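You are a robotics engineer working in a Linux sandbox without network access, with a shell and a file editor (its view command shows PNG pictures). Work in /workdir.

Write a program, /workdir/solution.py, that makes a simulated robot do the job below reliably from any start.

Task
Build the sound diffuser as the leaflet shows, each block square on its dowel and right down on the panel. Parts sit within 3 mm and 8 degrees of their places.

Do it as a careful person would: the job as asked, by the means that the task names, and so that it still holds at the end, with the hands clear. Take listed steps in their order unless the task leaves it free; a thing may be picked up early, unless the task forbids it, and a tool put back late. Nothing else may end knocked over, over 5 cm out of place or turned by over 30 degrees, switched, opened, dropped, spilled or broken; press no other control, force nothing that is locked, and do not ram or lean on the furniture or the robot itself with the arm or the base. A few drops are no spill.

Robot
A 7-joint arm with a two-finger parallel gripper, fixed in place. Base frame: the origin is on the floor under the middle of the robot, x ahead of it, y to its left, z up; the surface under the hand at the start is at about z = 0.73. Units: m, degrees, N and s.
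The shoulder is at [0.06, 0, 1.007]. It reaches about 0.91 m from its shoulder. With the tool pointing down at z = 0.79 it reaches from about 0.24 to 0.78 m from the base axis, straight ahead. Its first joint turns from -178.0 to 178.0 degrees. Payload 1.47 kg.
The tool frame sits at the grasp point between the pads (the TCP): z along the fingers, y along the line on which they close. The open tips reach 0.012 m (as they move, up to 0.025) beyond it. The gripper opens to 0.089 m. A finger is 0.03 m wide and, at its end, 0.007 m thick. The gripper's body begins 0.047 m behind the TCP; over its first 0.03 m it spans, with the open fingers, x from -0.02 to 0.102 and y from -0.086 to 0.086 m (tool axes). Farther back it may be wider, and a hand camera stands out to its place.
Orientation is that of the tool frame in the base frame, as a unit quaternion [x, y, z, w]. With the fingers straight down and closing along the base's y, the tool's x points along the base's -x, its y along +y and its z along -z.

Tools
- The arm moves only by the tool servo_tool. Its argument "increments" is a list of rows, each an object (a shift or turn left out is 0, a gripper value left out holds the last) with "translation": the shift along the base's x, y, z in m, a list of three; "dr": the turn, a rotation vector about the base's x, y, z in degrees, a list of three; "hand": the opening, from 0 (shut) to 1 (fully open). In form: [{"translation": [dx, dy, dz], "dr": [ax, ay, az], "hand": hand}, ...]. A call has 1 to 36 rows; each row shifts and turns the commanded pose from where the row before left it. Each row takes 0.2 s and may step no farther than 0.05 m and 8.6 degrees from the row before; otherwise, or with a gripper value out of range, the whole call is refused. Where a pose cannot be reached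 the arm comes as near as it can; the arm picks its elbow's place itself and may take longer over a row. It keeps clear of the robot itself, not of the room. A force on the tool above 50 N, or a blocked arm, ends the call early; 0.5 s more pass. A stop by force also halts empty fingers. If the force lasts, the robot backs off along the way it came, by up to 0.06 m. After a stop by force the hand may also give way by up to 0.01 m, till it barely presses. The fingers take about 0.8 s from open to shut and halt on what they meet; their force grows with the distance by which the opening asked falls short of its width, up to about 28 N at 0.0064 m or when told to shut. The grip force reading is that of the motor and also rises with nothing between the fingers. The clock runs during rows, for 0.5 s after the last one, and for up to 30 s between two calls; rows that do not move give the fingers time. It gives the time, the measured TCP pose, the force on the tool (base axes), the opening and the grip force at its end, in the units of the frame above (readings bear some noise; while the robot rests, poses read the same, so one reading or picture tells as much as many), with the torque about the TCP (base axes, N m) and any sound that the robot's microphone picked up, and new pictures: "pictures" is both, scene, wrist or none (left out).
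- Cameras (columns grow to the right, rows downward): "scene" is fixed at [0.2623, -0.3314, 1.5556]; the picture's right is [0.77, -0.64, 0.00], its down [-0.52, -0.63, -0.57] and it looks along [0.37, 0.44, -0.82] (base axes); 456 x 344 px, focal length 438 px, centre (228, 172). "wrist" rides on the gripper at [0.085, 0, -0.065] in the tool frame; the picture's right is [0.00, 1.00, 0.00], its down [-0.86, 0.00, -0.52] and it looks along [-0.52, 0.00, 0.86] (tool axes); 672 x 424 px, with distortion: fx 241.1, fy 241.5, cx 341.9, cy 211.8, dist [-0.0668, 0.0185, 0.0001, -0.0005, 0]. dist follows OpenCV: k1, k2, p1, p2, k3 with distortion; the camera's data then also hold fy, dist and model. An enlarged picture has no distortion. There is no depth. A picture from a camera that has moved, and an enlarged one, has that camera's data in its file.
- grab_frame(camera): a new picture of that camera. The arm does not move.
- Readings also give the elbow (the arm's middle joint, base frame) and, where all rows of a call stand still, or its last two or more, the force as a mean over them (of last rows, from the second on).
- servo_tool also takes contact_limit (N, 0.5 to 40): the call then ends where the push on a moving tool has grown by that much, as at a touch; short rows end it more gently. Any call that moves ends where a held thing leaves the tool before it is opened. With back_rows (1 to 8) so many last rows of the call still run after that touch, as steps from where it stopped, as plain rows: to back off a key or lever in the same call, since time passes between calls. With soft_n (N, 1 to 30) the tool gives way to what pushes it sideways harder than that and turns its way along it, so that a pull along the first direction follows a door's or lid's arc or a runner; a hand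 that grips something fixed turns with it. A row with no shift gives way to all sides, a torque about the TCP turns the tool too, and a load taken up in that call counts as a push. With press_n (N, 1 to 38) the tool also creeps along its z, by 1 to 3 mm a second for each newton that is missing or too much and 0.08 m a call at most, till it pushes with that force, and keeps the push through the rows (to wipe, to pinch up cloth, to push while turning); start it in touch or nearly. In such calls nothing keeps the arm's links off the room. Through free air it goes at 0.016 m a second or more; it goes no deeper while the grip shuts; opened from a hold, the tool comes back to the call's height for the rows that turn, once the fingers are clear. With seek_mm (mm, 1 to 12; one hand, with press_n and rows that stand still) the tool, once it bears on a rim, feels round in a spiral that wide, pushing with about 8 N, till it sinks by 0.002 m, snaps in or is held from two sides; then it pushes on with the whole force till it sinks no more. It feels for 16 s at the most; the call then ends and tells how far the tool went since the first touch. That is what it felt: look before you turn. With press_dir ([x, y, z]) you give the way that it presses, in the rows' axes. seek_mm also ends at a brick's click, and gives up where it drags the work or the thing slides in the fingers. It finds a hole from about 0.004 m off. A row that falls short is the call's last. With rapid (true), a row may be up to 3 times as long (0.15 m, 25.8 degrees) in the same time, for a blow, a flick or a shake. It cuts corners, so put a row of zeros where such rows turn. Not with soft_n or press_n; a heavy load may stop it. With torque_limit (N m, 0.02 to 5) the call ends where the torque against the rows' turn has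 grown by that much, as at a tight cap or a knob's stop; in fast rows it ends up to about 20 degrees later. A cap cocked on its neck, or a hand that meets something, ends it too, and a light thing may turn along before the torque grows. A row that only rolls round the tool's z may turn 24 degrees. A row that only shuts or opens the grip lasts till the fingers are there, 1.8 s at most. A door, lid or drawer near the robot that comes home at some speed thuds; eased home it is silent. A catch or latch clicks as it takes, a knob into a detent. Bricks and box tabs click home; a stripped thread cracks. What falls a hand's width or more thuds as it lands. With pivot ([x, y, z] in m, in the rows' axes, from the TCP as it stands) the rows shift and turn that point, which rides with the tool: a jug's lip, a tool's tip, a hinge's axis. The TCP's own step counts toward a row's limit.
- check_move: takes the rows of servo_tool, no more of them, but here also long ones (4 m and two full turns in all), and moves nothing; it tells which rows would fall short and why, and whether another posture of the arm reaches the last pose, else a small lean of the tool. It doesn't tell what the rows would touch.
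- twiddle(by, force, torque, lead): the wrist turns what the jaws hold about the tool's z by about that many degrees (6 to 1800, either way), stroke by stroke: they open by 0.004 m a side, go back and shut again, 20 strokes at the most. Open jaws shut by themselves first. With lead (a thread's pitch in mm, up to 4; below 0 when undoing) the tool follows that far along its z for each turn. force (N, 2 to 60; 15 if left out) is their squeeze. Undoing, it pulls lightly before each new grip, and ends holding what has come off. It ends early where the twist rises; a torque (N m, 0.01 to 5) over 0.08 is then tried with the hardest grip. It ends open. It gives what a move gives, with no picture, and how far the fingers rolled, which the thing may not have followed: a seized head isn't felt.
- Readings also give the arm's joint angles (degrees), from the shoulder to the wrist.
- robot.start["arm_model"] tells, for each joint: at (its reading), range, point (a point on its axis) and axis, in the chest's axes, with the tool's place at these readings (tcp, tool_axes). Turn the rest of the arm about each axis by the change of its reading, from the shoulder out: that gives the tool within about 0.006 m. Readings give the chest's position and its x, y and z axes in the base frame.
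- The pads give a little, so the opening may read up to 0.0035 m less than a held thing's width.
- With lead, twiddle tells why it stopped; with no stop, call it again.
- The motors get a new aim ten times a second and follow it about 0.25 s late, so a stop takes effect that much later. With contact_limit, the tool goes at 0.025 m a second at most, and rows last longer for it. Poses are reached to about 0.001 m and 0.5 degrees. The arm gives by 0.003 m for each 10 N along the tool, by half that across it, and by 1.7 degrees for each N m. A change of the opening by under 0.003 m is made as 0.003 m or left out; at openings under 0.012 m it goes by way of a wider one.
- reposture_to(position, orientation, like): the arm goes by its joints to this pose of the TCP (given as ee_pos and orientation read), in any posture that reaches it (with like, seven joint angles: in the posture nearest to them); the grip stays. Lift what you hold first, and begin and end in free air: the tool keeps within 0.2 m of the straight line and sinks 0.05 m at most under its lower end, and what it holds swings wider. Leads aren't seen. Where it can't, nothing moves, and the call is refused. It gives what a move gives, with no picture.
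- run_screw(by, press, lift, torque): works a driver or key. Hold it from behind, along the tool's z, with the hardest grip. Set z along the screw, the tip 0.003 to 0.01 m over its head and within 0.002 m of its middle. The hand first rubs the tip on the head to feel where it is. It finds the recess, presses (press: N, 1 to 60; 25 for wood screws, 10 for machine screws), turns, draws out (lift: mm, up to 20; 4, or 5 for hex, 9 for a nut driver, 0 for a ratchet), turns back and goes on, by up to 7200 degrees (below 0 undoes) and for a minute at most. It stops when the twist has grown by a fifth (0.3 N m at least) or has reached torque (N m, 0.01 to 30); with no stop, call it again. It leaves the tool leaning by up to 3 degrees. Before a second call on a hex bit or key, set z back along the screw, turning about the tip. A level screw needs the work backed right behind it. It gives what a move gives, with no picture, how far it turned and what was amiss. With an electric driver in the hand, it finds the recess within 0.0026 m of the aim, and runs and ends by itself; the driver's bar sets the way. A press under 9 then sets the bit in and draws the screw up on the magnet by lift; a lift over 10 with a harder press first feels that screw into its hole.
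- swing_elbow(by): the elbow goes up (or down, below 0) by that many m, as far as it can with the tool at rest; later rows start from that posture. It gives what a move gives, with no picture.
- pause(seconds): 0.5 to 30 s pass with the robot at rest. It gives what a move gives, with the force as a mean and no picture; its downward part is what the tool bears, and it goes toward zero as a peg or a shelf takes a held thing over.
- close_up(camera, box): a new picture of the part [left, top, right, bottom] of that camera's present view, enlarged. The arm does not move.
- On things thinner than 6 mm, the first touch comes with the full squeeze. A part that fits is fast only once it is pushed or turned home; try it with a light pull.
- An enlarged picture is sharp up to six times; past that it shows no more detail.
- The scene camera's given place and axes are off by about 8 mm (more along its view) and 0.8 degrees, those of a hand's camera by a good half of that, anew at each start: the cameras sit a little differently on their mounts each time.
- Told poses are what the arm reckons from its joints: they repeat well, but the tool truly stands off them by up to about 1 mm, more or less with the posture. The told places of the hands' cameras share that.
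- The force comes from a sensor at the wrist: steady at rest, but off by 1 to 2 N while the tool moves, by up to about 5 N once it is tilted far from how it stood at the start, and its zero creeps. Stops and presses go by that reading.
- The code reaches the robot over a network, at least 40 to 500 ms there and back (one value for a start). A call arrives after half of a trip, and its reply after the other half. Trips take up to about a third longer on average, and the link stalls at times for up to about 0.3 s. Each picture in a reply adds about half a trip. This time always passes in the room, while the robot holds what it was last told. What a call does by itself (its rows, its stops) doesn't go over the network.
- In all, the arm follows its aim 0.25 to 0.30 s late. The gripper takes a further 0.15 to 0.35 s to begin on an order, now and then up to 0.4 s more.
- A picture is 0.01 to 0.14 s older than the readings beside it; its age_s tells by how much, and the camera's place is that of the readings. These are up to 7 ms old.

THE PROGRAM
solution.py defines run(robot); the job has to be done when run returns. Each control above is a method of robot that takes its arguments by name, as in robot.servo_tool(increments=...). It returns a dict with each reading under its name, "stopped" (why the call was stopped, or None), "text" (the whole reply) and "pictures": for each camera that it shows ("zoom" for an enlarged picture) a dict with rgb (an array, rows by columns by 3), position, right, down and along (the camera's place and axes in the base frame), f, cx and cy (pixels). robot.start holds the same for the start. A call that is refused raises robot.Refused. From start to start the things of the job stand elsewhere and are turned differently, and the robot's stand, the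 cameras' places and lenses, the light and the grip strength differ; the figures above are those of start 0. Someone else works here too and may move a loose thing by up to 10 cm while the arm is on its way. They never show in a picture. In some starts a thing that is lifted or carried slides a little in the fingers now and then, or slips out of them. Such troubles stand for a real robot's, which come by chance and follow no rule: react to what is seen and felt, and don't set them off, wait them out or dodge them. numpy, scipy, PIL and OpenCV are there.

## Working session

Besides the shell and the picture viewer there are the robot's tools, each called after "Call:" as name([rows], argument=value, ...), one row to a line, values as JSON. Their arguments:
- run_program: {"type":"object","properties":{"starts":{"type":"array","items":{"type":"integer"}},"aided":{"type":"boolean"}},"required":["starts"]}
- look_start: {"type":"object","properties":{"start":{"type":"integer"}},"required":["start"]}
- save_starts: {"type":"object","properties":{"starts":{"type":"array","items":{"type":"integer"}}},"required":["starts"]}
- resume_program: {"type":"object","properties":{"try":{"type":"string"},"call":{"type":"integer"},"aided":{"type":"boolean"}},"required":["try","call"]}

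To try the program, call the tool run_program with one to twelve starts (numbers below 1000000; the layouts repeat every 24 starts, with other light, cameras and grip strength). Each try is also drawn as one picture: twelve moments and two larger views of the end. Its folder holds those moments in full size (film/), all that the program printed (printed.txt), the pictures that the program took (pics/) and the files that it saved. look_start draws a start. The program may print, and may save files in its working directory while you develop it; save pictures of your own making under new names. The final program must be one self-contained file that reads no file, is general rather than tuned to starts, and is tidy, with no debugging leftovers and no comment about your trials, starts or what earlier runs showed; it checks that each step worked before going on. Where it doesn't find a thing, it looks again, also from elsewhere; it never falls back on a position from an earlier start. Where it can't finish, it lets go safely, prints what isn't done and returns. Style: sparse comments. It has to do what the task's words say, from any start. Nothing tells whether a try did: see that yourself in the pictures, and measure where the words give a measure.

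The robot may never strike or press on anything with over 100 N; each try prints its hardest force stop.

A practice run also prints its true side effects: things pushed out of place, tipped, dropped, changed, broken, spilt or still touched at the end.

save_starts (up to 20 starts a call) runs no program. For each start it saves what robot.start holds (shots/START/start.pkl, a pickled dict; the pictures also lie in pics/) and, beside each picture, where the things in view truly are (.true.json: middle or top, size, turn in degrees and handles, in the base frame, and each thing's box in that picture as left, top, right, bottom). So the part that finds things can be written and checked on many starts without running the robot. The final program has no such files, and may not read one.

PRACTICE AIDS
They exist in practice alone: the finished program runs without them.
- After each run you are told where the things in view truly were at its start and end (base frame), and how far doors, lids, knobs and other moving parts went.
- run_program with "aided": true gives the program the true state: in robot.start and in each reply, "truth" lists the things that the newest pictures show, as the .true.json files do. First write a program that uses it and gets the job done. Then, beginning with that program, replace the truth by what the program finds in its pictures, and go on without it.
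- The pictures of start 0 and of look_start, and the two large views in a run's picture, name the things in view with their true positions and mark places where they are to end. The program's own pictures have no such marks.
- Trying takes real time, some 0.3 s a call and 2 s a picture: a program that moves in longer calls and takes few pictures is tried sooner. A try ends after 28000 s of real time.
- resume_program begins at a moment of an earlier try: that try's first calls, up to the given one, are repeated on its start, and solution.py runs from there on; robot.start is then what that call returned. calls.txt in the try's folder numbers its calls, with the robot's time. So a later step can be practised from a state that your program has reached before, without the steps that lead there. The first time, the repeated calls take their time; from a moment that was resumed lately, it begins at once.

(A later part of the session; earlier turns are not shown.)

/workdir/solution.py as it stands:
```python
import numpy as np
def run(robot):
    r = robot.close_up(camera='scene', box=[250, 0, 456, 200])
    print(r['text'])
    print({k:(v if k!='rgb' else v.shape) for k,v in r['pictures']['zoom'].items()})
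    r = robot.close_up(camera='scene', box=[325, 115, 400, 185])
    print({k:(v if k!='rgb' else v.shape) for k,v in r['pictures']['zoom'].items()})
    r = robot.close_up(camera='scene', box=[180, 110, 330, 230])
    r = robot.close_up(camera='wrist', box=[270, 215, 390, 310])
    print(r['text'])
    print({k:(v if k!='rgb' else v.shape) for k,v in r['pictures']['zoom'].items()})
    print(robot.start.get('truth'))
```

View /workdir/pics/a.png

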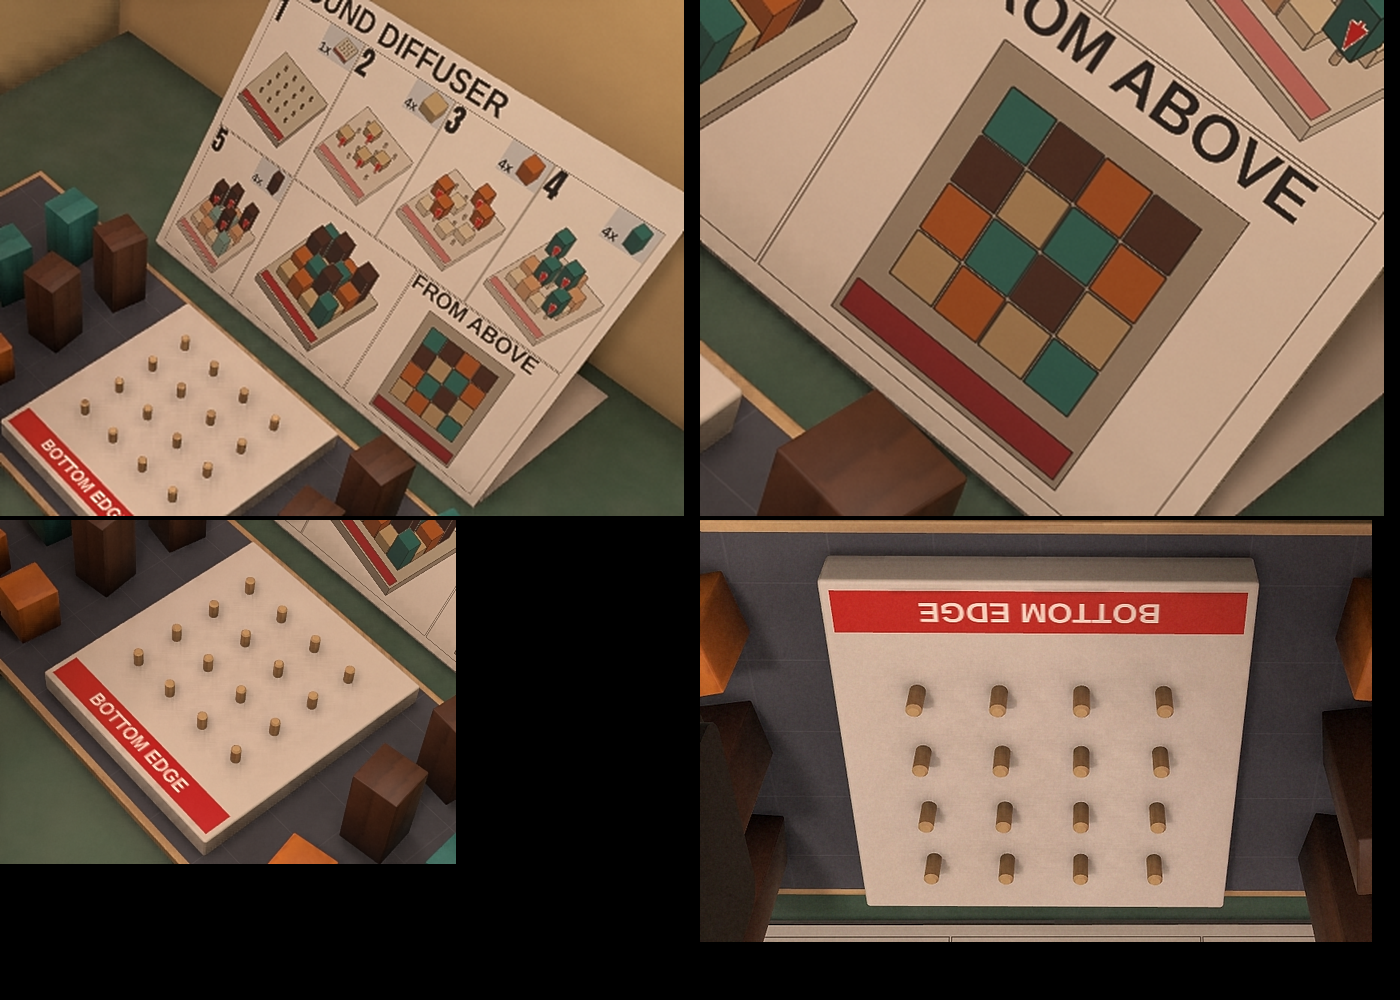

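```bash
mkdir -p /workdir/dev; cd /workdir; cat > dev/base.py <<'EOF'
import numpy as np, pickle, cv2
from scipy.spatial.transform import Rotation as Rot

def tool_rot(yaw, lean):
    a = np.radians(lean)
    m = np.array([[np.cos(a), 0, np.sin(a)], [0, -1, 0], [np.sin(a), 0, -np.cos(a)]])
    return Rot.from_euler('z', yaw, degrees=True).as_matrix() @ m

class Arm:
    def __init__(s, robot):
        s.robot = robot; s.r = robot.start; s.log = []
    @property
    def p(s): return np.array(s.r['ee_pos'])
    @property
    def R(s): return Rot.from_quat(s.r['orientation']).as_matrix()
    def rows(s, p0, R0, p, R, step=0.04, ang=7, hand=None):
        d = np.array(p) - p0
        rv = Rot.from_matrix(R @ R0.T).as_rotvec(degrees=True)
        n = max(1, int(np.ceil(max(np.linalg.norm(d) / step, np.linalg.norm(rv) / ang))))
        row = {'translation': (d / n).tolist(), 'dr': (rv / n).tolist()}
        if hand is not None: row['hand'] = hand
        return [dict(row) for _ in range(n)]
    def go(s, p, R=None, step=0.04, hand=None, still=1, **kw):
        R = s.R if R is None else R
        rows = s.rows(s.p, s.R, p, R, step, hand=hand) + [{} for _ in range(still)]
        while rows:
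            s.r = s.robot.servo_tool(increments=rows[:36], **kw); rows = rows[36:]
        e = Rot.from_matrix(R @ s.R.T).as_rotvec(degrees=True)
        print('go', np.round(p, 4), 'err', np.round((s.p - p) * 1000, 1), np.round(e, 2), 'J', s.r['joint angles'], 'F', s.r['force'], 'w', s.r['width'], s.r['stopped'], 't', s.r['time'])
        return s.r
    def hand(s, h, n=1):
        s.r = s.robot.servo_tool(increments=[{'hand': h}] + [{}] * n)
        print('hand', h, s.r['width'], s.r['gripper_force'], s.r['ee_pos'], s.r['force'])
    def snap(s, tag, box=None, camera='wrist'):
        r = s.robot.grab_frame(camera=camera) if box is None else s.robot.close_up(camera=camera, box=box)
        pic = list(r['pictures'].values())[0]
        s.log.append(dict(tag=tag, pic=pic, r={k: v for k, v in s.r.items() if k != 'pictures'}, rr={k: v for k, v in r.items() if k != 'pictures'}))
        return r
    def save(s):
        pickle.dump(s.log, open('log.pkl', 'wb'))
EOF
cat dev/base.py > solution.py; cat >> solution.py <<'EOF'
def run(robot):
    a = Arm(robot)
    P = np.array([t for t in robot.start['truth'] if 'panel' in t['name']][0]['centre'])
    R = tool_rot(0, 25)
    r = robot.reposture_to(position=[0.55, 0.08, 1.03], orientation=Rot.from_matrix(R).as_quat().tolist(), like=[8, 0, 0, 90, 0, 60, 0])
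    print(r['text']); a.r = r
    r = a.snap('survey'); print(r['text'], r.keys())
    a.go([P[0]-0.02, P[1], 1.0], R)
    a.snap('survey2')
    a.snap('leaf', [336, 0, 536, 126])
    a.go([P[0]-0.0, P[1], 0.90], tool_rot(0, 20))
    a.snap('near')
    a.go([P[0]-0.0, P[1], 0.90], tool_rot(0, 20), hand=0.43, still=4)
    a.snap('near')
    a.snap('scene', camera='scene')
    a.save()
EOF
```

```text
(no output)
```

Call:
run_program(starts=[0,1,2,3], aided=true)

```text
start 0: the program ran to its end; ended at 9 s after 10 calls; force stops 0; side effects: none; picture: runs/005_start0/film.png
truly, at the start (base frame, m): diffuser back panel middle [0.672, 0.081, 0.757], turned -90.0 degrees; teal wood block middle [0.75, -0.16, 0.771], turned -102.0 degrees; brown wood block middle [0.751, -0.085, 0.781], turned -95.0 degrees; orange wood block middle [0.67, -0.234, 0.761], turned -88.0 degrees; brown wood block middle [0.671, -0.084, 0.781], turned -81.0 degrees; brown wood block middle [0.753, 0.245, 0.781], turned -99.0 degrees; cream wood block middle [0.59, -0.233, 0.751], turned -92.0 degrees; teal wood block middle [0.67, -0.159, 0.771], turned -85.0 degrees; orange wood block middle [0.591, -0.083, 0.761], turned -78.0 degrees; orange wood block middle [0.593, 0.247, 0.761], turned -96.0 degrees; teal wood block middle [0.754, 0.32, 0.771], turned -89.0 degrees; brown wood block middle [0.673, 0.246, 0.781], turned -82.0 degrees; cream wood block middle [0.59, -0.158, 0.751], turned -100.0 degrees; cream wood block middle [0.675, 0.396, 0.751], turned -93.0 degrees; orange wood block middle [0.594, 0.322, 0.761], turned -86.0 degrees; cream wood block middle [0.595, 0.397, 0.751], turned -79.0 degrees
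truly, at the end (base frame, m): diffuser back panel middle [0.672, 0.081, 0.757], turned -90.0 degrees; teal wood block middle [0.75, -0.16, 0.771], turned -102.0 degrees; brown wood block middle [0.751, -0.085, 0.781], turned -95.0 degrees; orange wood block middle [0.67, -0.234, 0.761], turned -88.0 degrees; brown wood block middle [0.671, -0.084, 0.781], turned -81.0 degrees; brown wood block middle [0.753, 0.245, 0.781], turned -99.0 degrees; cream wood block middle [0.59, -0.233, 0.751], turned -92.0 degrees; teal wood block middle [0.67, -0.159, 0.771], turned -85.0 degrees; orange wood block middle [0.591, -0.083, 0.761], turned -78.0 degrees; orange wood block middle [0.593, 0.247, 0.761], turned -96.0 degrees; teal wood block middle [0.754, 0.32, 0.771], turned -89.0 degrees; brown wood block middle [0.673, 0.246, 0.781], turned -82.0 degrees; cream wood block middle [0.59, -0.158, 0.751], turned -100.0 degrees; cream wood block middle [0.675, 0.396, 0.751], turned -93.0 degrees; orange wood block middle [0.594, 0.322, 0.761], turned -86.0 degrees; cream wood block middle [0.595, 0.397, 0.751], turned -79.0 degrees
time: 3.9
ee_pos: [0.5497, 0.0794, 1.03]
orientation: [0.977, 0.001, 0.215, 0.001]
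force: [1.1, 1.0, -0.5]
wrist_torque: [-0.13, 0.12, -0.06]
width: 0.0889
gripper_force: 0.1
joint angles: [27.6, -13.8, -15.9, 129.2, -13.2, 40.4, 19.4]
elbow: [0.0481, -0.0231, 1.3039]
chest position: [-0.0001, -0.0001, 1.007]
chest axes: [[1.0, 0.0, 0.0], [0.0, 1.0, 0.0], [0.0, 0.0, 1.0]]
taken dict_keys(['stopped', 'text', 'taken', 'truth', 'pictures'])
go [0.652 0.081 1.   ] err [ 0.3  0.7 -0.8] [-0.31  0.07 -0.19] J [26.4, 7.5, -18.4, 112.2, -1.7, 35.8, 9.7] F [1.2, 1.0, -0.6] w 0.0889 None t 5.5
go [0.672 0.081 0.9  ] err [ 0.4 -0.4  0.5] [0.41 0.15 0.31] J [23.2, 20.6, -16.1, 109.7, 4.0, 30.7, 6.2] F [0.8, 0.6, -0.5] w 0.0889 None t 7.1
go [0.672 0.081 0.9  ] err [-0.3  0.4  0.7] [-0.32  0.15 -0.17] J [22.5, 20.4, -15.4, 109.9, 5.1, 30.5, 5.0] F [0.9, 0.8, -0.4] w 0.0385 None t 8.8

start 1: the program ran to its end; ended at 12 s after 10 calls; force stops 0; side effects: none; picture: runs/005_start1/film.png
truly, at the start (base frame, m): diffuser back panel middle [0.636, -0.028, 0.757], turned -92.0 degrees; teal wood block middle [0.708, -0.27, 0.771], turned -104.0 degrees; brown wood block middle [0.71, -0.195, 0.781], turned -97.0 degrees; orange wood block middle [0.625, -0.343, 0.761], turned -90.0 degrees; brown wood block middle [0.63, -0.193, 0.781], turned -83.0 degrees; brown wood block middle [0.721, 0.134, 0.781], turned -101.0 degrees; cream wood block middle [0.545, -0.34, 0.751], turned -94.0 degrees; teal wood block middle [0.628, -0.268, 0.771], turned -87.0 degrees; orange wood block middle [0.55, -0.19, 0.761], turned -80.0 degrees; orange wood block middle [0.561, 0.14, 0.761], turned -98.0 degrees; teal wood block middle [0.724, 0.209, 0.771], turned -91.0 degrees; brown wood block middle [0.641, 0.137, 0.781], turned -84.0 degrees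; cream wood block middle [0.548, -0.265, 0.751], turned -102.0 degrees; cream wood block middle [0.646, 0.287, 0.751], turned -95.0 degrees; orange wood block middle [0.564, 0.215, 0.761], turned -88.0 degrees; cream wood block middle [0.566, 0.29, 0.751], turned -81.0 degrees
truly, at the end (base frame, m): diffuser back panel middle [0.636, -0.028, 0.757], turned -92.0 degrees; teal wood block middle [0.708, -0.27, 0.771], turned -104.0 degrees; brown wood block middle [0.71, -0.195, 0.781], turned -97.0 degrees; orange wood block middle [0.625, -0.343, 0.761], turned -90.0 degrees; brown wood block middle [0.63, -0.193, 0.781], turned -83.0 degrees; brown wood block middle [0.721, 0.134, 0.781], turned -101.0 degrees; cream wood block middle [0.545, -0.34, 0.751], turned -94.0 degrees; teal wood block middle [0.628, -0.268, 0.771], turned -87.0 degrees; orange wood block middle [0.55, -0.19, 0.761], turned -80.0 degrees; orange wood block middle [0.561, 0.14, 0.761], turned -98.0 degrees; teal wood block middle [0.724, 0.209, 0.771], turned -91.0 degrees; brown wood block middle [0.641, 0.137, 0.781], turned -84.0 degrees; cream wood block middle [0.548, -0.265, 0.751], turned -102.0 degrees; cream wood block middle [0.646, 0.287, 0.751], turned -95.0 degrees; orange wood block middle [0.564, 0.215, 0.761], turned -88.0 degrees; cream wood block middle [0.566, 0.29, 0.751], turned -81.0 degrees
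time: 3.1
ee_pos: [0.5499, 0.0808, 1.0305]
orientation: [0.976, 0.002, 0.216, 0.001]
force: [0.3, 0.2, 0.5]
wrist_torque: [-0.02, 0.05, 0.05]
width: 0.0887
gripper_force: 0.0
joint angles: [26.4, -13.9, -14.6, 129.4, -13.0, 40.1, 19.3]
elbow: [0.0471, -0.0211, 1.3041]
chest position: [0.0, 0.0, 1.007]
chest axes: [[1.0, 0.0001, 0.0], [-0.0001, 1.0, 0.0], [0.0, 0.0, 1.0]]
taken dict_keys(['stopped', 'text', 'taken', 'truth', 'pictures'])
go [ 0.616 -0.028  1.   ] err [ 0.2 -0.9  0.1] [ 0.04 -0.04  0.36] J [22.5, -0.5, -25.7, 121.2, 1.8, 34.4, -4.2] F [0.1, 0.2, 0.1] w 0.0887 None t 5.7
go [ 0.636 -0.028  0.9  ] err [-0.5  0.  -0.5] [-0.23  0.15 -0.04] J [19.6, 14.0, -23.2, 119.7, 13.6, 27.9, -13.0] F [-0.2, 0.0, 0.1] w 0.0887 None t 8.4
go [ 0.636 -0.028  0.9  ] err [ 1.   0.3 -0.3] [ 0.02  0.04 -0.11] J [19.8, 14.2, -23.3, 119.3, 13.2, 28.1, -12.5] F [0.1, 0.2, 0.2] w 0.0384 None t 10.8

start 2: the program ran to its end; ended at 9 s after 10 calls; force stops 0; side effects: none; picture: runs/005_start2/film.png
truly, at the start (base frame, m): diffuser back panel middle [0.684, 0.123, 0.757], turned -91.0 degrees; teal wood block middle [0.76, -0.119, 0.771], turned -103.0 degrees; brown wood block middle [0.761, -0.044, 0.781], turned -96.0 degrees; orange wood block middle [0.678, -0.192, 0.761], turned -89.0 degrees; brown wood block middle [0.681, -0.042, 0.781], turned -82.0 degrees; brown wood block middle [0.767, 0.286, 0.781], turned -100.0 degrees; cream wood block middle [0.598, -0.19, 0.751], turned -93.0 degrees; teal wood block middle [0.68, -0.117, 0.771], turned -86.0 degrees; orange wood block middle [0.601, -0.041, 0.761], turned -79.0 degrees; orange wood block middle [0.608, 0.289, 0.761], turned -97.0 degrees; teal wood block middle [0.769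, 0.361, 0.771], turned -90.0 degrees; brown wood block middle [0.688, 0.288, 0.781], turned -83.0 degrees; cream wood block middle [0.6, -0.115, 0.751], turned -101.0 degrees; cream wood block middle [0.69, 0.438, 0.751], turned -94.0 degrees; orange wood block middle [0.609, 0.364, 0.761], turned -87.0 degrees; cream wood block middle [0.61, 0.439, 0.751], turned -80.0 degrees
truly, at the end (base frame, m): diffuser back panel middle [0.684, 0.123, 0.757], turned -91.0 degrees; teal wood block middle [0.76, -0.119, 0.771], turned -103.0 degrees; brown wood block middle [0.761, -0.044, 0.781], turned -96.0 degrees; orange wood block middle [0.678, -0.192, 0.761], turned -89.0 degrees; brown wood block middle [0.681, -0.042, 0.781], turned -82.0 degrees; brown wood block middle [0.767, 0.286, 0.781], turned -100.0 degrees; cream wood block middle [0.598, -0.19, 0.751], turned -93.0 degrees; teal wood block middle [0.68, -0.117, 0.771], turned -86.0 degrees; orange wood block middle [0.601, -0.041, 0.761], turned -79.0 degrees; orange wood block middle [0.608, 0.289, 0.761], turned -97.0 degrees; teal wood block middle [0.769, 0.361, 0.771], turned -90.0 degrees; brown wood block middle [0.688, 0.288, 0.781], turned -83.0 degrees; cream wood block middle [0.6, -0.115, 0.751], turned -101.0 degrees; cream wood block middle [0.69, 0.438, 0.751], turned -94.0 degrees; orange wood block middle [0.609, 0.364, 0.761], turned -87.0 degrees; cream wood block middle [0.61, 0.439, 0.751], turned -80.0 degrees
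time: 3.2
ee_pos: [0.5503, 0.0804, 1.0302]
orientation: [0.976, -0.001, 0.217, 0.002]
force: [0.0, 0.0, -0.3]
wrist_torque: [0.0, -0.07, 0.01]
width: 0.0889
gripper_force: 0.0
joint angles: [26.7, -13.8, -14.9, 129.4, -13.3, 40.0, 19.9]
elbow: [0.0481, -0.0209, 1.304]
chest position: [0.0, -0.0001, 1.0071]
chest axes: [[1.0, 0.0, 0.0], [0.0, 1.0, 0.0], [0.0, 0.0, 1.0]]
taken dict_keys(['stopped', 'text', 'taken', 'truth', 'pictures'])
go [0.664 0.123 1.   ] err [-0.3 -0.2 -0.5] [-0.2  -0.04 -0.16] J [26.4, 11.0, -14.6, 107.4, -3.9, 37.5, 15.2] F [-0.2, 0.3, -0.5] w 0.0889 None t 4.9
go [0.684 0.123 0.9  ] err [ 0.3 -0.1 -0.6] [ 0.13  0.17 -0.09] J [23.2, 23.7, -12.4, 104.8, 1.0, 32.2, 11.9] F [0.0, 0.2, -0.3] w 0.0889 None t 6.6
go [0.684 0.123 0.9  ] err [-0.2  0.2  0.7] [-0.11 -0.42 -0.02] J [22.9, 23.7, -12.1, 104.2, 1.4, 33.3, 11.6] F [-0.2, -0.3, -0.2] w 0.038 None t 8.9

start 3: the program ran to its end; ended at 11 s after 10 calls; force stops 0; side effects: none; picture: runs/005_start3/film.png
truly, at the start (base frame, m): diffuser back panel middle [0.62, 0.086, 0.757], turned -91.0 degrees; teal wood block middle [0.697, -0.155, 0.771], turned -103.0 degrees; brown wood block middle [0.698, -0.08, 0.781], turned -96.0 degrees; orange wood block middle [0.616, -0.229, 0.761], turned -89.0 degrees; brown wood block middle [0.618, -0.079, 0.781], turned -82.0 degrees; brown wood block middle [0.702, 0.25, 0.781], turned -100.0 degrees; cream wood block middle [0.536, -0.228, 0.751], turned -93.0 degrees; teal wood block middle [0.617, -0.154, 0.771], turned -86.0 degrees; orange wood block middle [0.538, -0.078, 0.761], turned -79.0 degrees; orange wood block middle [0.542, 0.252, 0.761], turned -97.0 degrees; teal wood block middle [0.703, 0.325,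 0.771], turned -90.0 degrees; brown wood block middle [0.622, 0.251, 0.781], turned -83.0 degrees; cream wood block middle [0.537, -0.153, 0.751], turned -101.0 degrees; cream wood block middle [0.623, 0.401, 0.751], turned -94.0 degrees; orange wood block middle [0.543, 0.327, 0.761], turned -87.0 degrees; cream wood block middle [0.543, 0.402, 0.751], turned -80.0 degrees
truly, at the end (base frame, m): diffuser back panel middle [0.62, 0.086, 0.757], turned -91.0 degrees; teal wood block middle [0.697, -0.155, 0.771], turned -103.0 degrees; brown wood block middle [0.698, -0.08, 0.781], turned -96.0 degrees; orange wood block middle [0.616, -0.229, 0.761], turned -89.0 degrees; brown wood block middle [0.618, -0.079, 0.781], turned -82.0 degrees; brown wood block middle [0.702, 0.25, 0.781], turned -100.0 degrees; cream wood block middle [0.536, -0.228, 0.751], turned -93.0 degrees; teal wood block middle [0.617, -0.154, 0.771], turned -86.0 degrees; orange wood block middle [0.538, -0.078, 0.761], turned -79.0 degrees; orange wood block middle [0.542, 0.252, 0.761], turned -97.0 degrees; teal wood block middle [0.703, 0.325, 0.771], turned -90.0 degrees; brown wood block middle [0.622, 0.251, 0.781], turned -83.0 degrees; cream wood block middle [0.537, -0.153, 0.751], turned -101.0 degrees; cream wood block middle [0.623, 0.401, 0.751], turned -94.0 degrees; orange wood block middle [0.543, 0.327, 0.761], turned -87.0 degrees; cream wood block middle [0.543, 0.402, 0.751], turned -80.0 degrees
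time: 3.4
ee_pos: [0.5501, 0.0803, 1.0295]
orientation: [0.976, 0.002, 0.216, 0.002]
force: [0.0, -0.6, 0.4]
wrist_torque: [0.08, 0.04, 0.04]
width: 0.0888
gripper_force: 0.0
joint angles: [27.6, -13.8, -15.8, 129.3, -13.6, 40.2, 19.7]
elbow: [0.048, -0.0221, 1.304]
chest position: [0.0, -0.0, 1.007]
chest axes: [[1.0, 0.0, 0.0], [0.0, 1.0, 0.0], [0.0, 0.0, 1.0]]
taken dict_keys(['stopped', 'text', 'taken', 'truth', 'pictures'])
go [0.6   0.086 1.   ] err [ 0.2 -1.1  0.6] [-0.22 -0.04 -0.05] J [27.7, -2.3, -17.6, 122.9, -8.0, 35.0, 15.6] F [-0.2, -0.5, 0.3] w 0.0888 None t 5.2
go [0.62  0.086 0.9  ] err [-0.6  0.8 -0.5] [0.07 0.04 0.25] J [25.7, 11.7, -16.5, 122.1, -0.8, 26.9, 11.0] F [0.3, -0.4, -0.2] w 0.0888 None t 7.6
go [0.62  0.086 0.9  ] err [-0.5  0.1  0.6] [ 0.04  0.15 -0.23] J [25.4, 11.6, -16.3, 122.1, -0.4, 27.0, 10.0] F [0.2, -0.4, 0.0] w 0.0381 None t 9.8
```

```bash
cd /workdir; cat > dev/mont.py <<'EOF'
import sys
from PIL import Image
def mont(ims, cols, out, scale=1):
    ims=[Image.open(i) if isinstance(i,str) else (Image.fromarray(i) if not isinstance(i,Image.Image) else i) for i in ims]
    if scale!=1: ims=[i.resize((int(i.width*scale),int(i.height*scale)),Image.LANCZOS) for i in ims]
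    w=max(i.width for i in ims); h=max(i.height for i in ims)
    W=Image.new('RGB',(w*cols,h*((len(ims)+cols-1)//cols)))
    for k,i in enumerate(ims): W.paste(i,((k%cols)*w,(k//cols)*h))
    W.save(out)
if __name__=='__main__':
    mont(sys.argv[3:],int(sys.argv[1]),'/workdir/pics/a.png',float(sys.argv[2]))
EOF
ls runs/005_start0 runs/005_start0/pics; python3 dev/mont.py 3 1 runs/005_start0/pics/00[1-9]*.png runs/005_start[123]/pics/*zoom.png
```

```text
runs/005_start0:
calls.txt
film
film.png
log.pkl
pics
printed.txt
solution.py

runs/005_start0/pics:
000_scene.json
000_scene.png
000_wrist.json
000_wrist.png
002_wrist.json
002_wrist.png
005_wrist.json
005_wrist.png
006_zoom.json
006_zoom.png
008_wrist.json
008_wrist.png
010_wrist.json
010_wrist.png
011_scene.json
011_scene.png
```

View /workdir/pics/a.png

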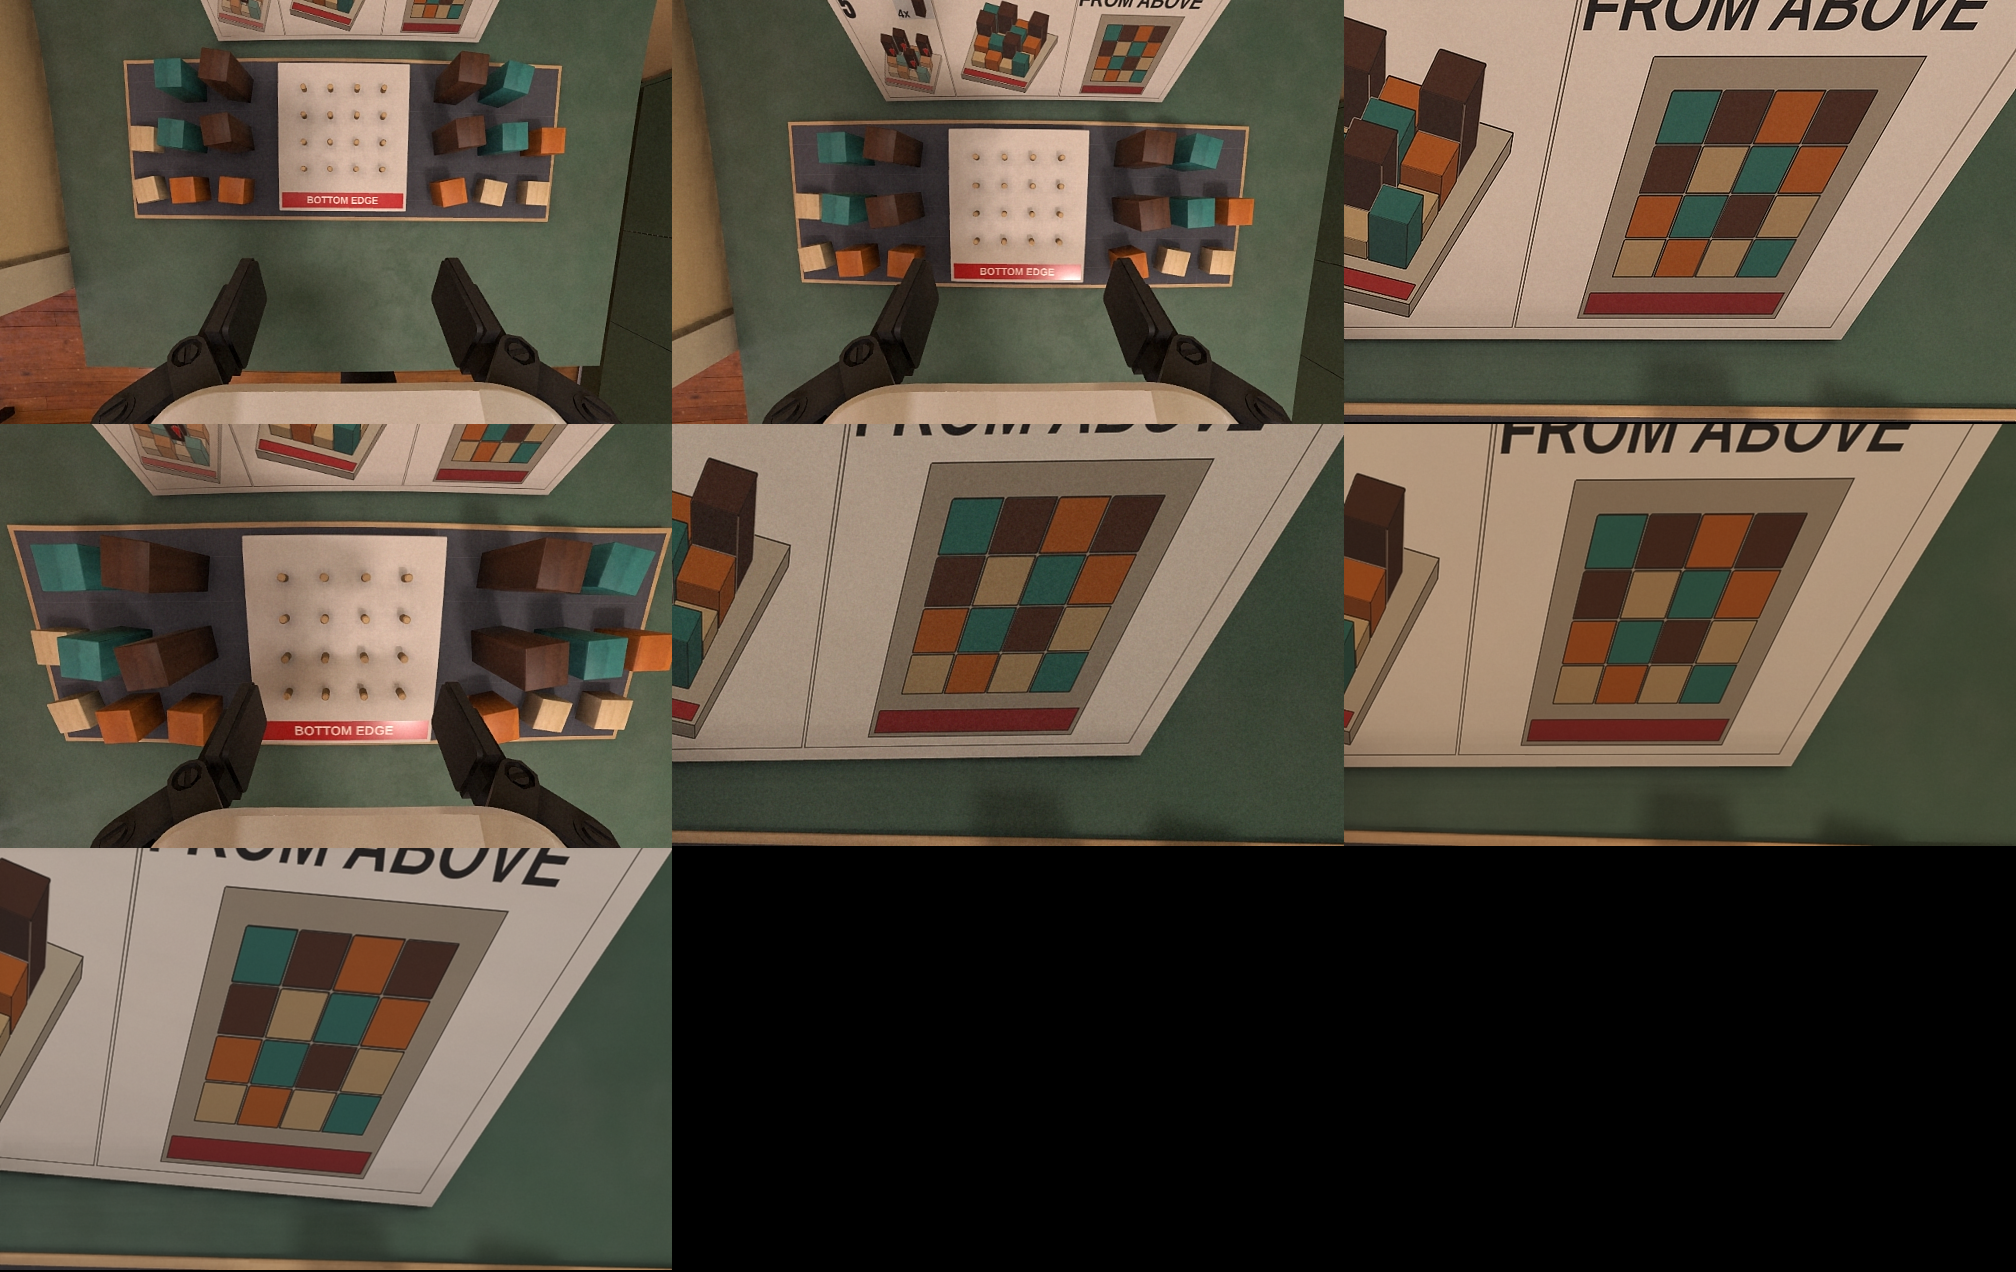

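```bash
cd /workdir; cat dev/base.py > solution.py; cat >> solution.py <<'EOF'
import sys
def look_pose(target, yaw, lean, dist, v=-0.25):
    R = tool_rot(yaw, lean)
    al = R @ np.array([-0.518, 0, 0.855]); dn = R @ np.array([-0.855, 0, -0.518])
    d = al + v * dn; d /= np.linalg.norm(d)
    cam = np.array(target) - d * dist
    return cam - R @ np.array([0.085, 0, -0.065]), R
def run(robot):
    sys.stdout = open('out.txt', 'w')
    a = Arm(robot)
    P = np.array([t for t in robot.start['truth'] if 'panel' in t['name']][0]['centre'])
    R = tool_rot(0, 25)
    a.r = robot.reposture_to(position=[0.55, 0.08, 1.03], orientation=Rot.from_matrix(R).as_quat().tolist(), like=[8, 0, 0, 90, 0, 60, 0])
    a.snap('survey')
    for yaw, lean, d in [(0, 20, 0.33), (0, 20, 0.24), (45, 20, 0.25), (90, 10, 0.26), (-45, 20, 0.25), (-90, 10, 0.26), (0, 45, 0.27), (0, 5, 0.25)]:
        p, R = look_pose(P + [0, 0, 0.0], yaw, lean, d)
        a.go(p, R)
        h = 0.125 / d * 241
        a.snap('cal', [int(342 - h * 1.585), max(0, int(150 - h)), int(342 + h * 1.585), int(150 + h)])
    R = tool_rot(0, 20); p = np.array([P[0], P[1], 0.87])
    a.go(p, R)
    for i in range(3):
        a.r = robot.servo_tool(increments=[{}]); print('zero', a.r['ee_pos'], a.r['orientation'], a.r['time'])
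    for i in range(3):
        a.r = robot.servo_tool(increments=[{'translation': [0.0005, 0, 0]}]); print('x+.5', a.r['ee_pos'], a.r['orientation'], a.r['time'])
    for i in range(3):
        a.r = robot.servo_tool(increments=[{'translation': [0, 0, -0.002]}]); print('z-2', a.r['ee_pos'], a.r['orientation'], a.r['time'])
    for i in range(4): a.go(p, R)
    for i in range(3):
        a.r = robot.servo_tool(increments=[{'translation': [0, 0, -0.01]}], contact_limit=5); print('z-10', a.r['ee_pos'], a.r['orientation'], a.r['time'])
    print(a.r['text'])
    for h in (1, 0.6, 0.43, 0):
        a.hand(h, 2)
        a.snap('fing', [190, 170, 490, 360])
    a.save(); sys.stdout.close(); sys.stdout = sys.__stdout__
EOF
```

```text
(no output)
```

Call:
run_program(starts=[0,3], aided=true)

```text
start 0: the program ran to its end; ended at 48 s after 43 calls; force stops 0; side effects: none; picture: runs/006_start0/film.png
truly, at the start (base frame, m): diffuser back panel middle [0.672, 0.081, 0.757], turned -90.0 degrees; teal wood block middle [0.75, -0.16, 0.771], turned -102.0 degrees; brown wood block middle [0.751, -0.085, 0.781], turned -95.0 degrees; orange wood block middle [0.67, -0.234, 0.761], turned -88.0 degrees; brown wood block middle [0.671, -0.084, 0.781], turned -81.0 degrees; brown wood block middle [0.753, 0.245, 0.781], turned -99.0 degrees; cream wood block middle [0.59, -0.233, 0.751], turned -92.0 degrees; teal wood block middle [0.67, -0.159, 0.771], turned -85.0 degrees; orange wood block middle [0.591, -0.083, 0.761], turned -78.0 degrees; orange wood block middle [0.593, 0.247, 0.761], turned -96.0 degrees; teal wood block middle [0.754, 0.32, 0.771], turned -89.0 degrees; brown wood block middle [0.673, 0.246, 0.781], turned -82.0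 degrees; cream wood block middle [0.59, -0.158, 0.751], turned -100.0 degrees; cream wood block middle [0.675, 0.396, 0.751], turned -93.0 degrees; orange wood block middle [0.594, 0.322, 0.761], turned -86.0 degrees; cream wood block middle [0.595, 0.397, 0.751], turned -79.0 degrees
truly, at the end (base frame, m): diffuser back panel middle [0.672, 0.081, 0.757], turned -90.0 degrees; teal wood block middle [0.75, -0.16, 0.771], turned -102.0 degrees; brown wood block middle [0.751, -0.085, 0.781], turned -95.0 degrees; orange wood block middle [0.67, -0.234, 0.761], turned -88.0 degrees; brown wood block middle [0.671, -0.084, 0.781], turned -81.0 degrees; brown wood block middle [0.753, 0.245, 0.781], turned -99.0 degrees; cream wood block middle [0.59, -0.233, 0.751], turned -92.0 degrees; teal wood block middle [0.67, -0.159, 0.771], turned -85.0 degrees; orange wood block middle [0.591, -0.083, 0.761], turned -78.0 degrees; orange wood block middle [0.593, 0.247, 0.761], turned -96.0 degrees; teal wood block middle [0.754, 0.32, 0.771], turned -89.0 degrees; brown wood block middle [0.673, 0.246, 0.781], turned -82.0 degrees; cream wood block middle [0.59, -0.158, 0.751], turned -100.0 degrees; cream wood block middle [0.675, 0.396, 0.751], turned -93.0 degrees; orange wood block middle [0.594, 0.322, 0.761], turned -86.0 degrees; cream wood block middle [0.595, 0.397, 0.751], turned -79.0 degrees

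start 3: the program ran to its end; ended at 56 s after 43 calls; force stops 0; side effects: none; picture: runs/006_start3/film.png
truly, at the start (base frame, m): diffuser back panel middle [0.62, 0.086, 0.757], turned -91.0 degrees; teal wood block middle [0.697, -0.155, 0.771], turned -103.0 degrees; brown wood block middle [0.698, -0.08, 0.781], turned -96.0 degrees; orange wood block middle [0.616, -0.229, 0.761], turned -89.0 degrees; brown wood block middle [0.618, -0.079, 0.781], turned -82.0 degrees; brown wood block middle [0.702, 0.25, 0.781], turned -100.0 degrees; cream wood block middle [0.536, -0.228, 0.751], turned -93.0 degrees; teal wood block middle [0.617, -0.154, 0.771], turned -86.0 degrees; orange wood block middle [0.538, -0.078, 0.761], turned -79.0 degrees; orange wood block middle [0.542, 0.252, 0.761], turned -97.0 degrees; teal wood block middle [0.703, 0.325, 0.771], turned -90.0 degrees; brown wood block middle [0.622, 0.251, 0.781], turned -83.0 degrees; cream wood block middle [0.537, -0.153, 0.751], turned -101.0 degrees; cream wood block middle [0.623, 0.401, 0.751], turned -94.0 degrees; orange wood block middle [0.543, 0.327, 0.761], turned -87.0 degrees; cream wood block middle [0.543, 0.402, 0.751], turned -80.0 degrees
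truly, at the end (base frame, m): diffuser back panel middle [0.62, 0.086, 0.757], turned -91.0 degrees; brown wood block middle [0.698, -0.08, 0.781], turned -96.0 degrees; orange wood block middle [0.616, -0.229, 0.761], turned -89.0 degrees; brown wood block middle [0.618, -0.079, 0.781], turned -82.0 degrees; brown wood block middle [0.702, 0.25, 0.781], turned -100.0 degrees; cream wood block middle [0.536, -0.228, 0.751], turned -93.0 degrees; teal wood block middle [0.617, -0.154, 0.771], turned -86.0 degrees; orange wood block middle [0.538, -0.078, 0.761], turned -79.0 degrees; orange wood block middle [0.542, 0.252, 0.761], turned -97.0 degrees; teal wood block middle [0.703, 0.325, 0.771], turned -90.0 degrees; brown wood block middle [0.622, 0.251, 0.781], turned -83.0 degrees; cream wood block middle [0.537, -0.153, 0.751], turned -101.0 degrees; cream wood block middle [0.623, 0.401, 0.751], turned -94.0 degrees; orange wood block middle [0.543, 0.327, 0.761], turned -87.0 degrees; cream wood block middle [0.543, 0.402, 0.751], turned -80.0 degrees; teal wood block middle [0.623, 0.326, 0.771], turned -98.0 degrees
```

```bash
cd /workdir; cat runs/006_start0/out.txt; python3 dev/mont.py 3 1 runs/006_start0/pics/*zoom.png
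```

```text
go [0.5981 0.081  0.9964] err [0.9 0.1 0.1] [-0.13  0.28  0.09] J [28.0, -0.1, -18.5, 119.0, -4.9, 41.2, 12.7] F [0.8, 0.9, -0.3] w 0.0889 None t 5.2
go [0.6025 0.081  0.9066] err [-0.5  0.2 -0.5] [-0.13  0.15  0.09] J [26.7, 7.9, -17.8, 125.8, -1.8, 26.9, 11.0] F [0.9, 1.0, -0.5] w 0.0889 None t 6.8
go [0.6225 0.0315 0.9165] err [-0.1  0.5  0.6] [0.13 0.12 0.02] J [8.8, 12.1, -10.0, 115.4, 25.0, 40.9, -62.9] F [0.8, 0.1, -0.4] w 0.0889 None t 9.1
go [0.672  0.041  0.9362] err [ 0.3 -0.2 -0.7] [-0.15  0.08  0.01] J [4.1, 29.5, -5.1, 82.7, 13.5, 68.4, -95.3] F [0.2, -0.3, 0.0] w 0.0889 None t 11.4
go [0.6225 0.1305 0.9165] err [-0.9  0.6  1.8] [-0.29 -0.08 -0.28] J [47.8, 19.5, -32.5, 107.7, -9.6, 46.6, 68.5] F [0.8, 1.1, -0.3] w 0.0889 None t 16.4
go [0.672  0.121  0.9362] err [ 0.6 -0.1  0.1] [-0.02 -0.22  0.26] J [36.7, 38.7, -33.2, 73.6, 10.5, 74.8, 96.6] F [0.0, 0.3, -0.1] w 0.0889 None t 18.7
go [0.5318 0.081  0.8897] err [-1.   1.  -0.1] [-0.15 -0.08  0.06] J [57.2, -2.5, -53.0, 139.8, -126.1, 5.4, 128.1] F [2.0, 2.1, -1.0] w 0.0889 None t 22.4
go [0.6457 0.081  0.9292] err [ 0.4  0.  -0.1] [-0.22  0.04 -0.24] J [40.1, 26.1, -38.5, 96.2, 18.3, 59.0, -3.9] F [0.3, 0.1, -0.2] w 0.0889 None t 25.0
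go [0.672 0.081 0.87 ] err [-0.2  0.3 -0.1] [ 0.13  0.04 -0.09] J [40.9, 27.3, -35.0, 110.2, 23.9, 28.8, -7.6] F [0.8, 0.9, -0.5] w 0.0889 None t 26.5
zero [0.6717, 0.0811, 0.87] [0.985, 0.001, 0.175, 0.001] 27.3
zero [0.6718, 0.0811, 0.87] [0.985, 0.001, 0.175, 0.001] 28.1
zero [0.6718, 0.0811, 0.87] [0.985, 0.001, 0.175, 0.001] 28.9
x+.5 [0.6725, 0.0807, 0.8702] [0.985, 0.001, 0.175, 0.001] 29.7
x+.5 [0.6725, 0.0807, 0.8702] [0.985, 0.001, 0.175, 0.001] 30.5
x+.5 [0.6736, 0.0807, 0.8699] [0.985, 0.001, 0.174, 0.001] 31.3
z-2 [0.6735, 0.0807, 0.8684] [0.985, 0.001, 0.174, 0.001] 32.1
z-2 [0.6732, 0.0808, 0.8661] [0.985, 0.001, 0.174, 0.001] 32.9
z-2 [0.6733, 0.0807, 0.8642] [0.985, 0.001, 0.174, 0.001] 33.7
go [0.672 0.081 0.87 ] err [ 0.3  0.2 -0.2] [ 0.13  0.04 -0.09] J [40.8, 27.4, -34.9, 110.2, 23.9, 28.7, -7.6] F [0.9, 0.8, -0.5] w 0.0889 None t 34.7
go [0.672 0.081 0.87 ] err [0.3 0.1 0.8] [0.15 0.04 0.49] J [41.1, 27.4, -35.2, 110.1, 23.6, 28.8, -6.9] F [0.9, 0.8, -0.5] w 0.0889 None t 35.7
go [0.672 0.081 0.87 ] err [-0.3 -0.4 -0.3] [-0.34 -0.3  -0.06] J [40.4, 27.3, -34.6, 110.0, 24.1, 29.3, -7.9] F [0.9, 0.7, -0.5] w 0.0889 None t 36.8
go [0.672 0.081 0.87 ] err [-0.5 -0.4 -0.5] [ 0.13  0.15 -0.09] J [40.8, 27.2, -34.9, 110.4, 23.8, 28.6, -7.6] F [1.0, 0.7, -0.5] w 0.0889 None t 37.8
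z-10 [0.6718, 0.0809, 0.8594] [0.985, 0.001, 0.174, 0.001] 38.8
z-10 [0.6717, 0.0808, 0.8497] [0.985, 0.001, 0.174, 0.001] 39.8
z-10 [0.6717, 0.0809, 0.8401] [0.985, 0.001, 0.174, 0.001] 40.8
time: 40.8
ee_pos: [0.6717, 0.0809, 0.8401]
orientation: [0.985, 0.001, 0.174, 0.001]
force: [0.8, 0.9, -0.6]
wrist_torque: [-0.13, 0.1, -0.04]
width: 0.0889
gripper_force: 0.1
joint angles: [38.5, 30.1, -31.8, 111.0, 26.5, 25.0, -9.6]
elbow: [0.2229, 0.094, 1.2379]
joints allow a turn about the tool's z of: [210.0, -220.0]
chest position: [-0.0001, -0.0001, 1.007]
chest axes: [[1.0, 0.0, 0.0], [0.0, 1.0, 0.0], [0.0, 0.0, 1.0]]
hand 1 0.0889 0.0 [0.6718, 0.0811, 0.8394] [0.9, 0.8, -0.4]
hand 0.6 0.0528 0.1 [0.6718, 0.081, 0.8394] [0.9, 0.9, -0.5]
hand 0.43 0.0381 0.0 [0.6718, 0.081, 0.8394] [1.0, 0.9, -0.4]
hand 0 0.0 22.2 [0.6718, 0.081, 0.8394] [1.0, 0.9, -0.4]
```

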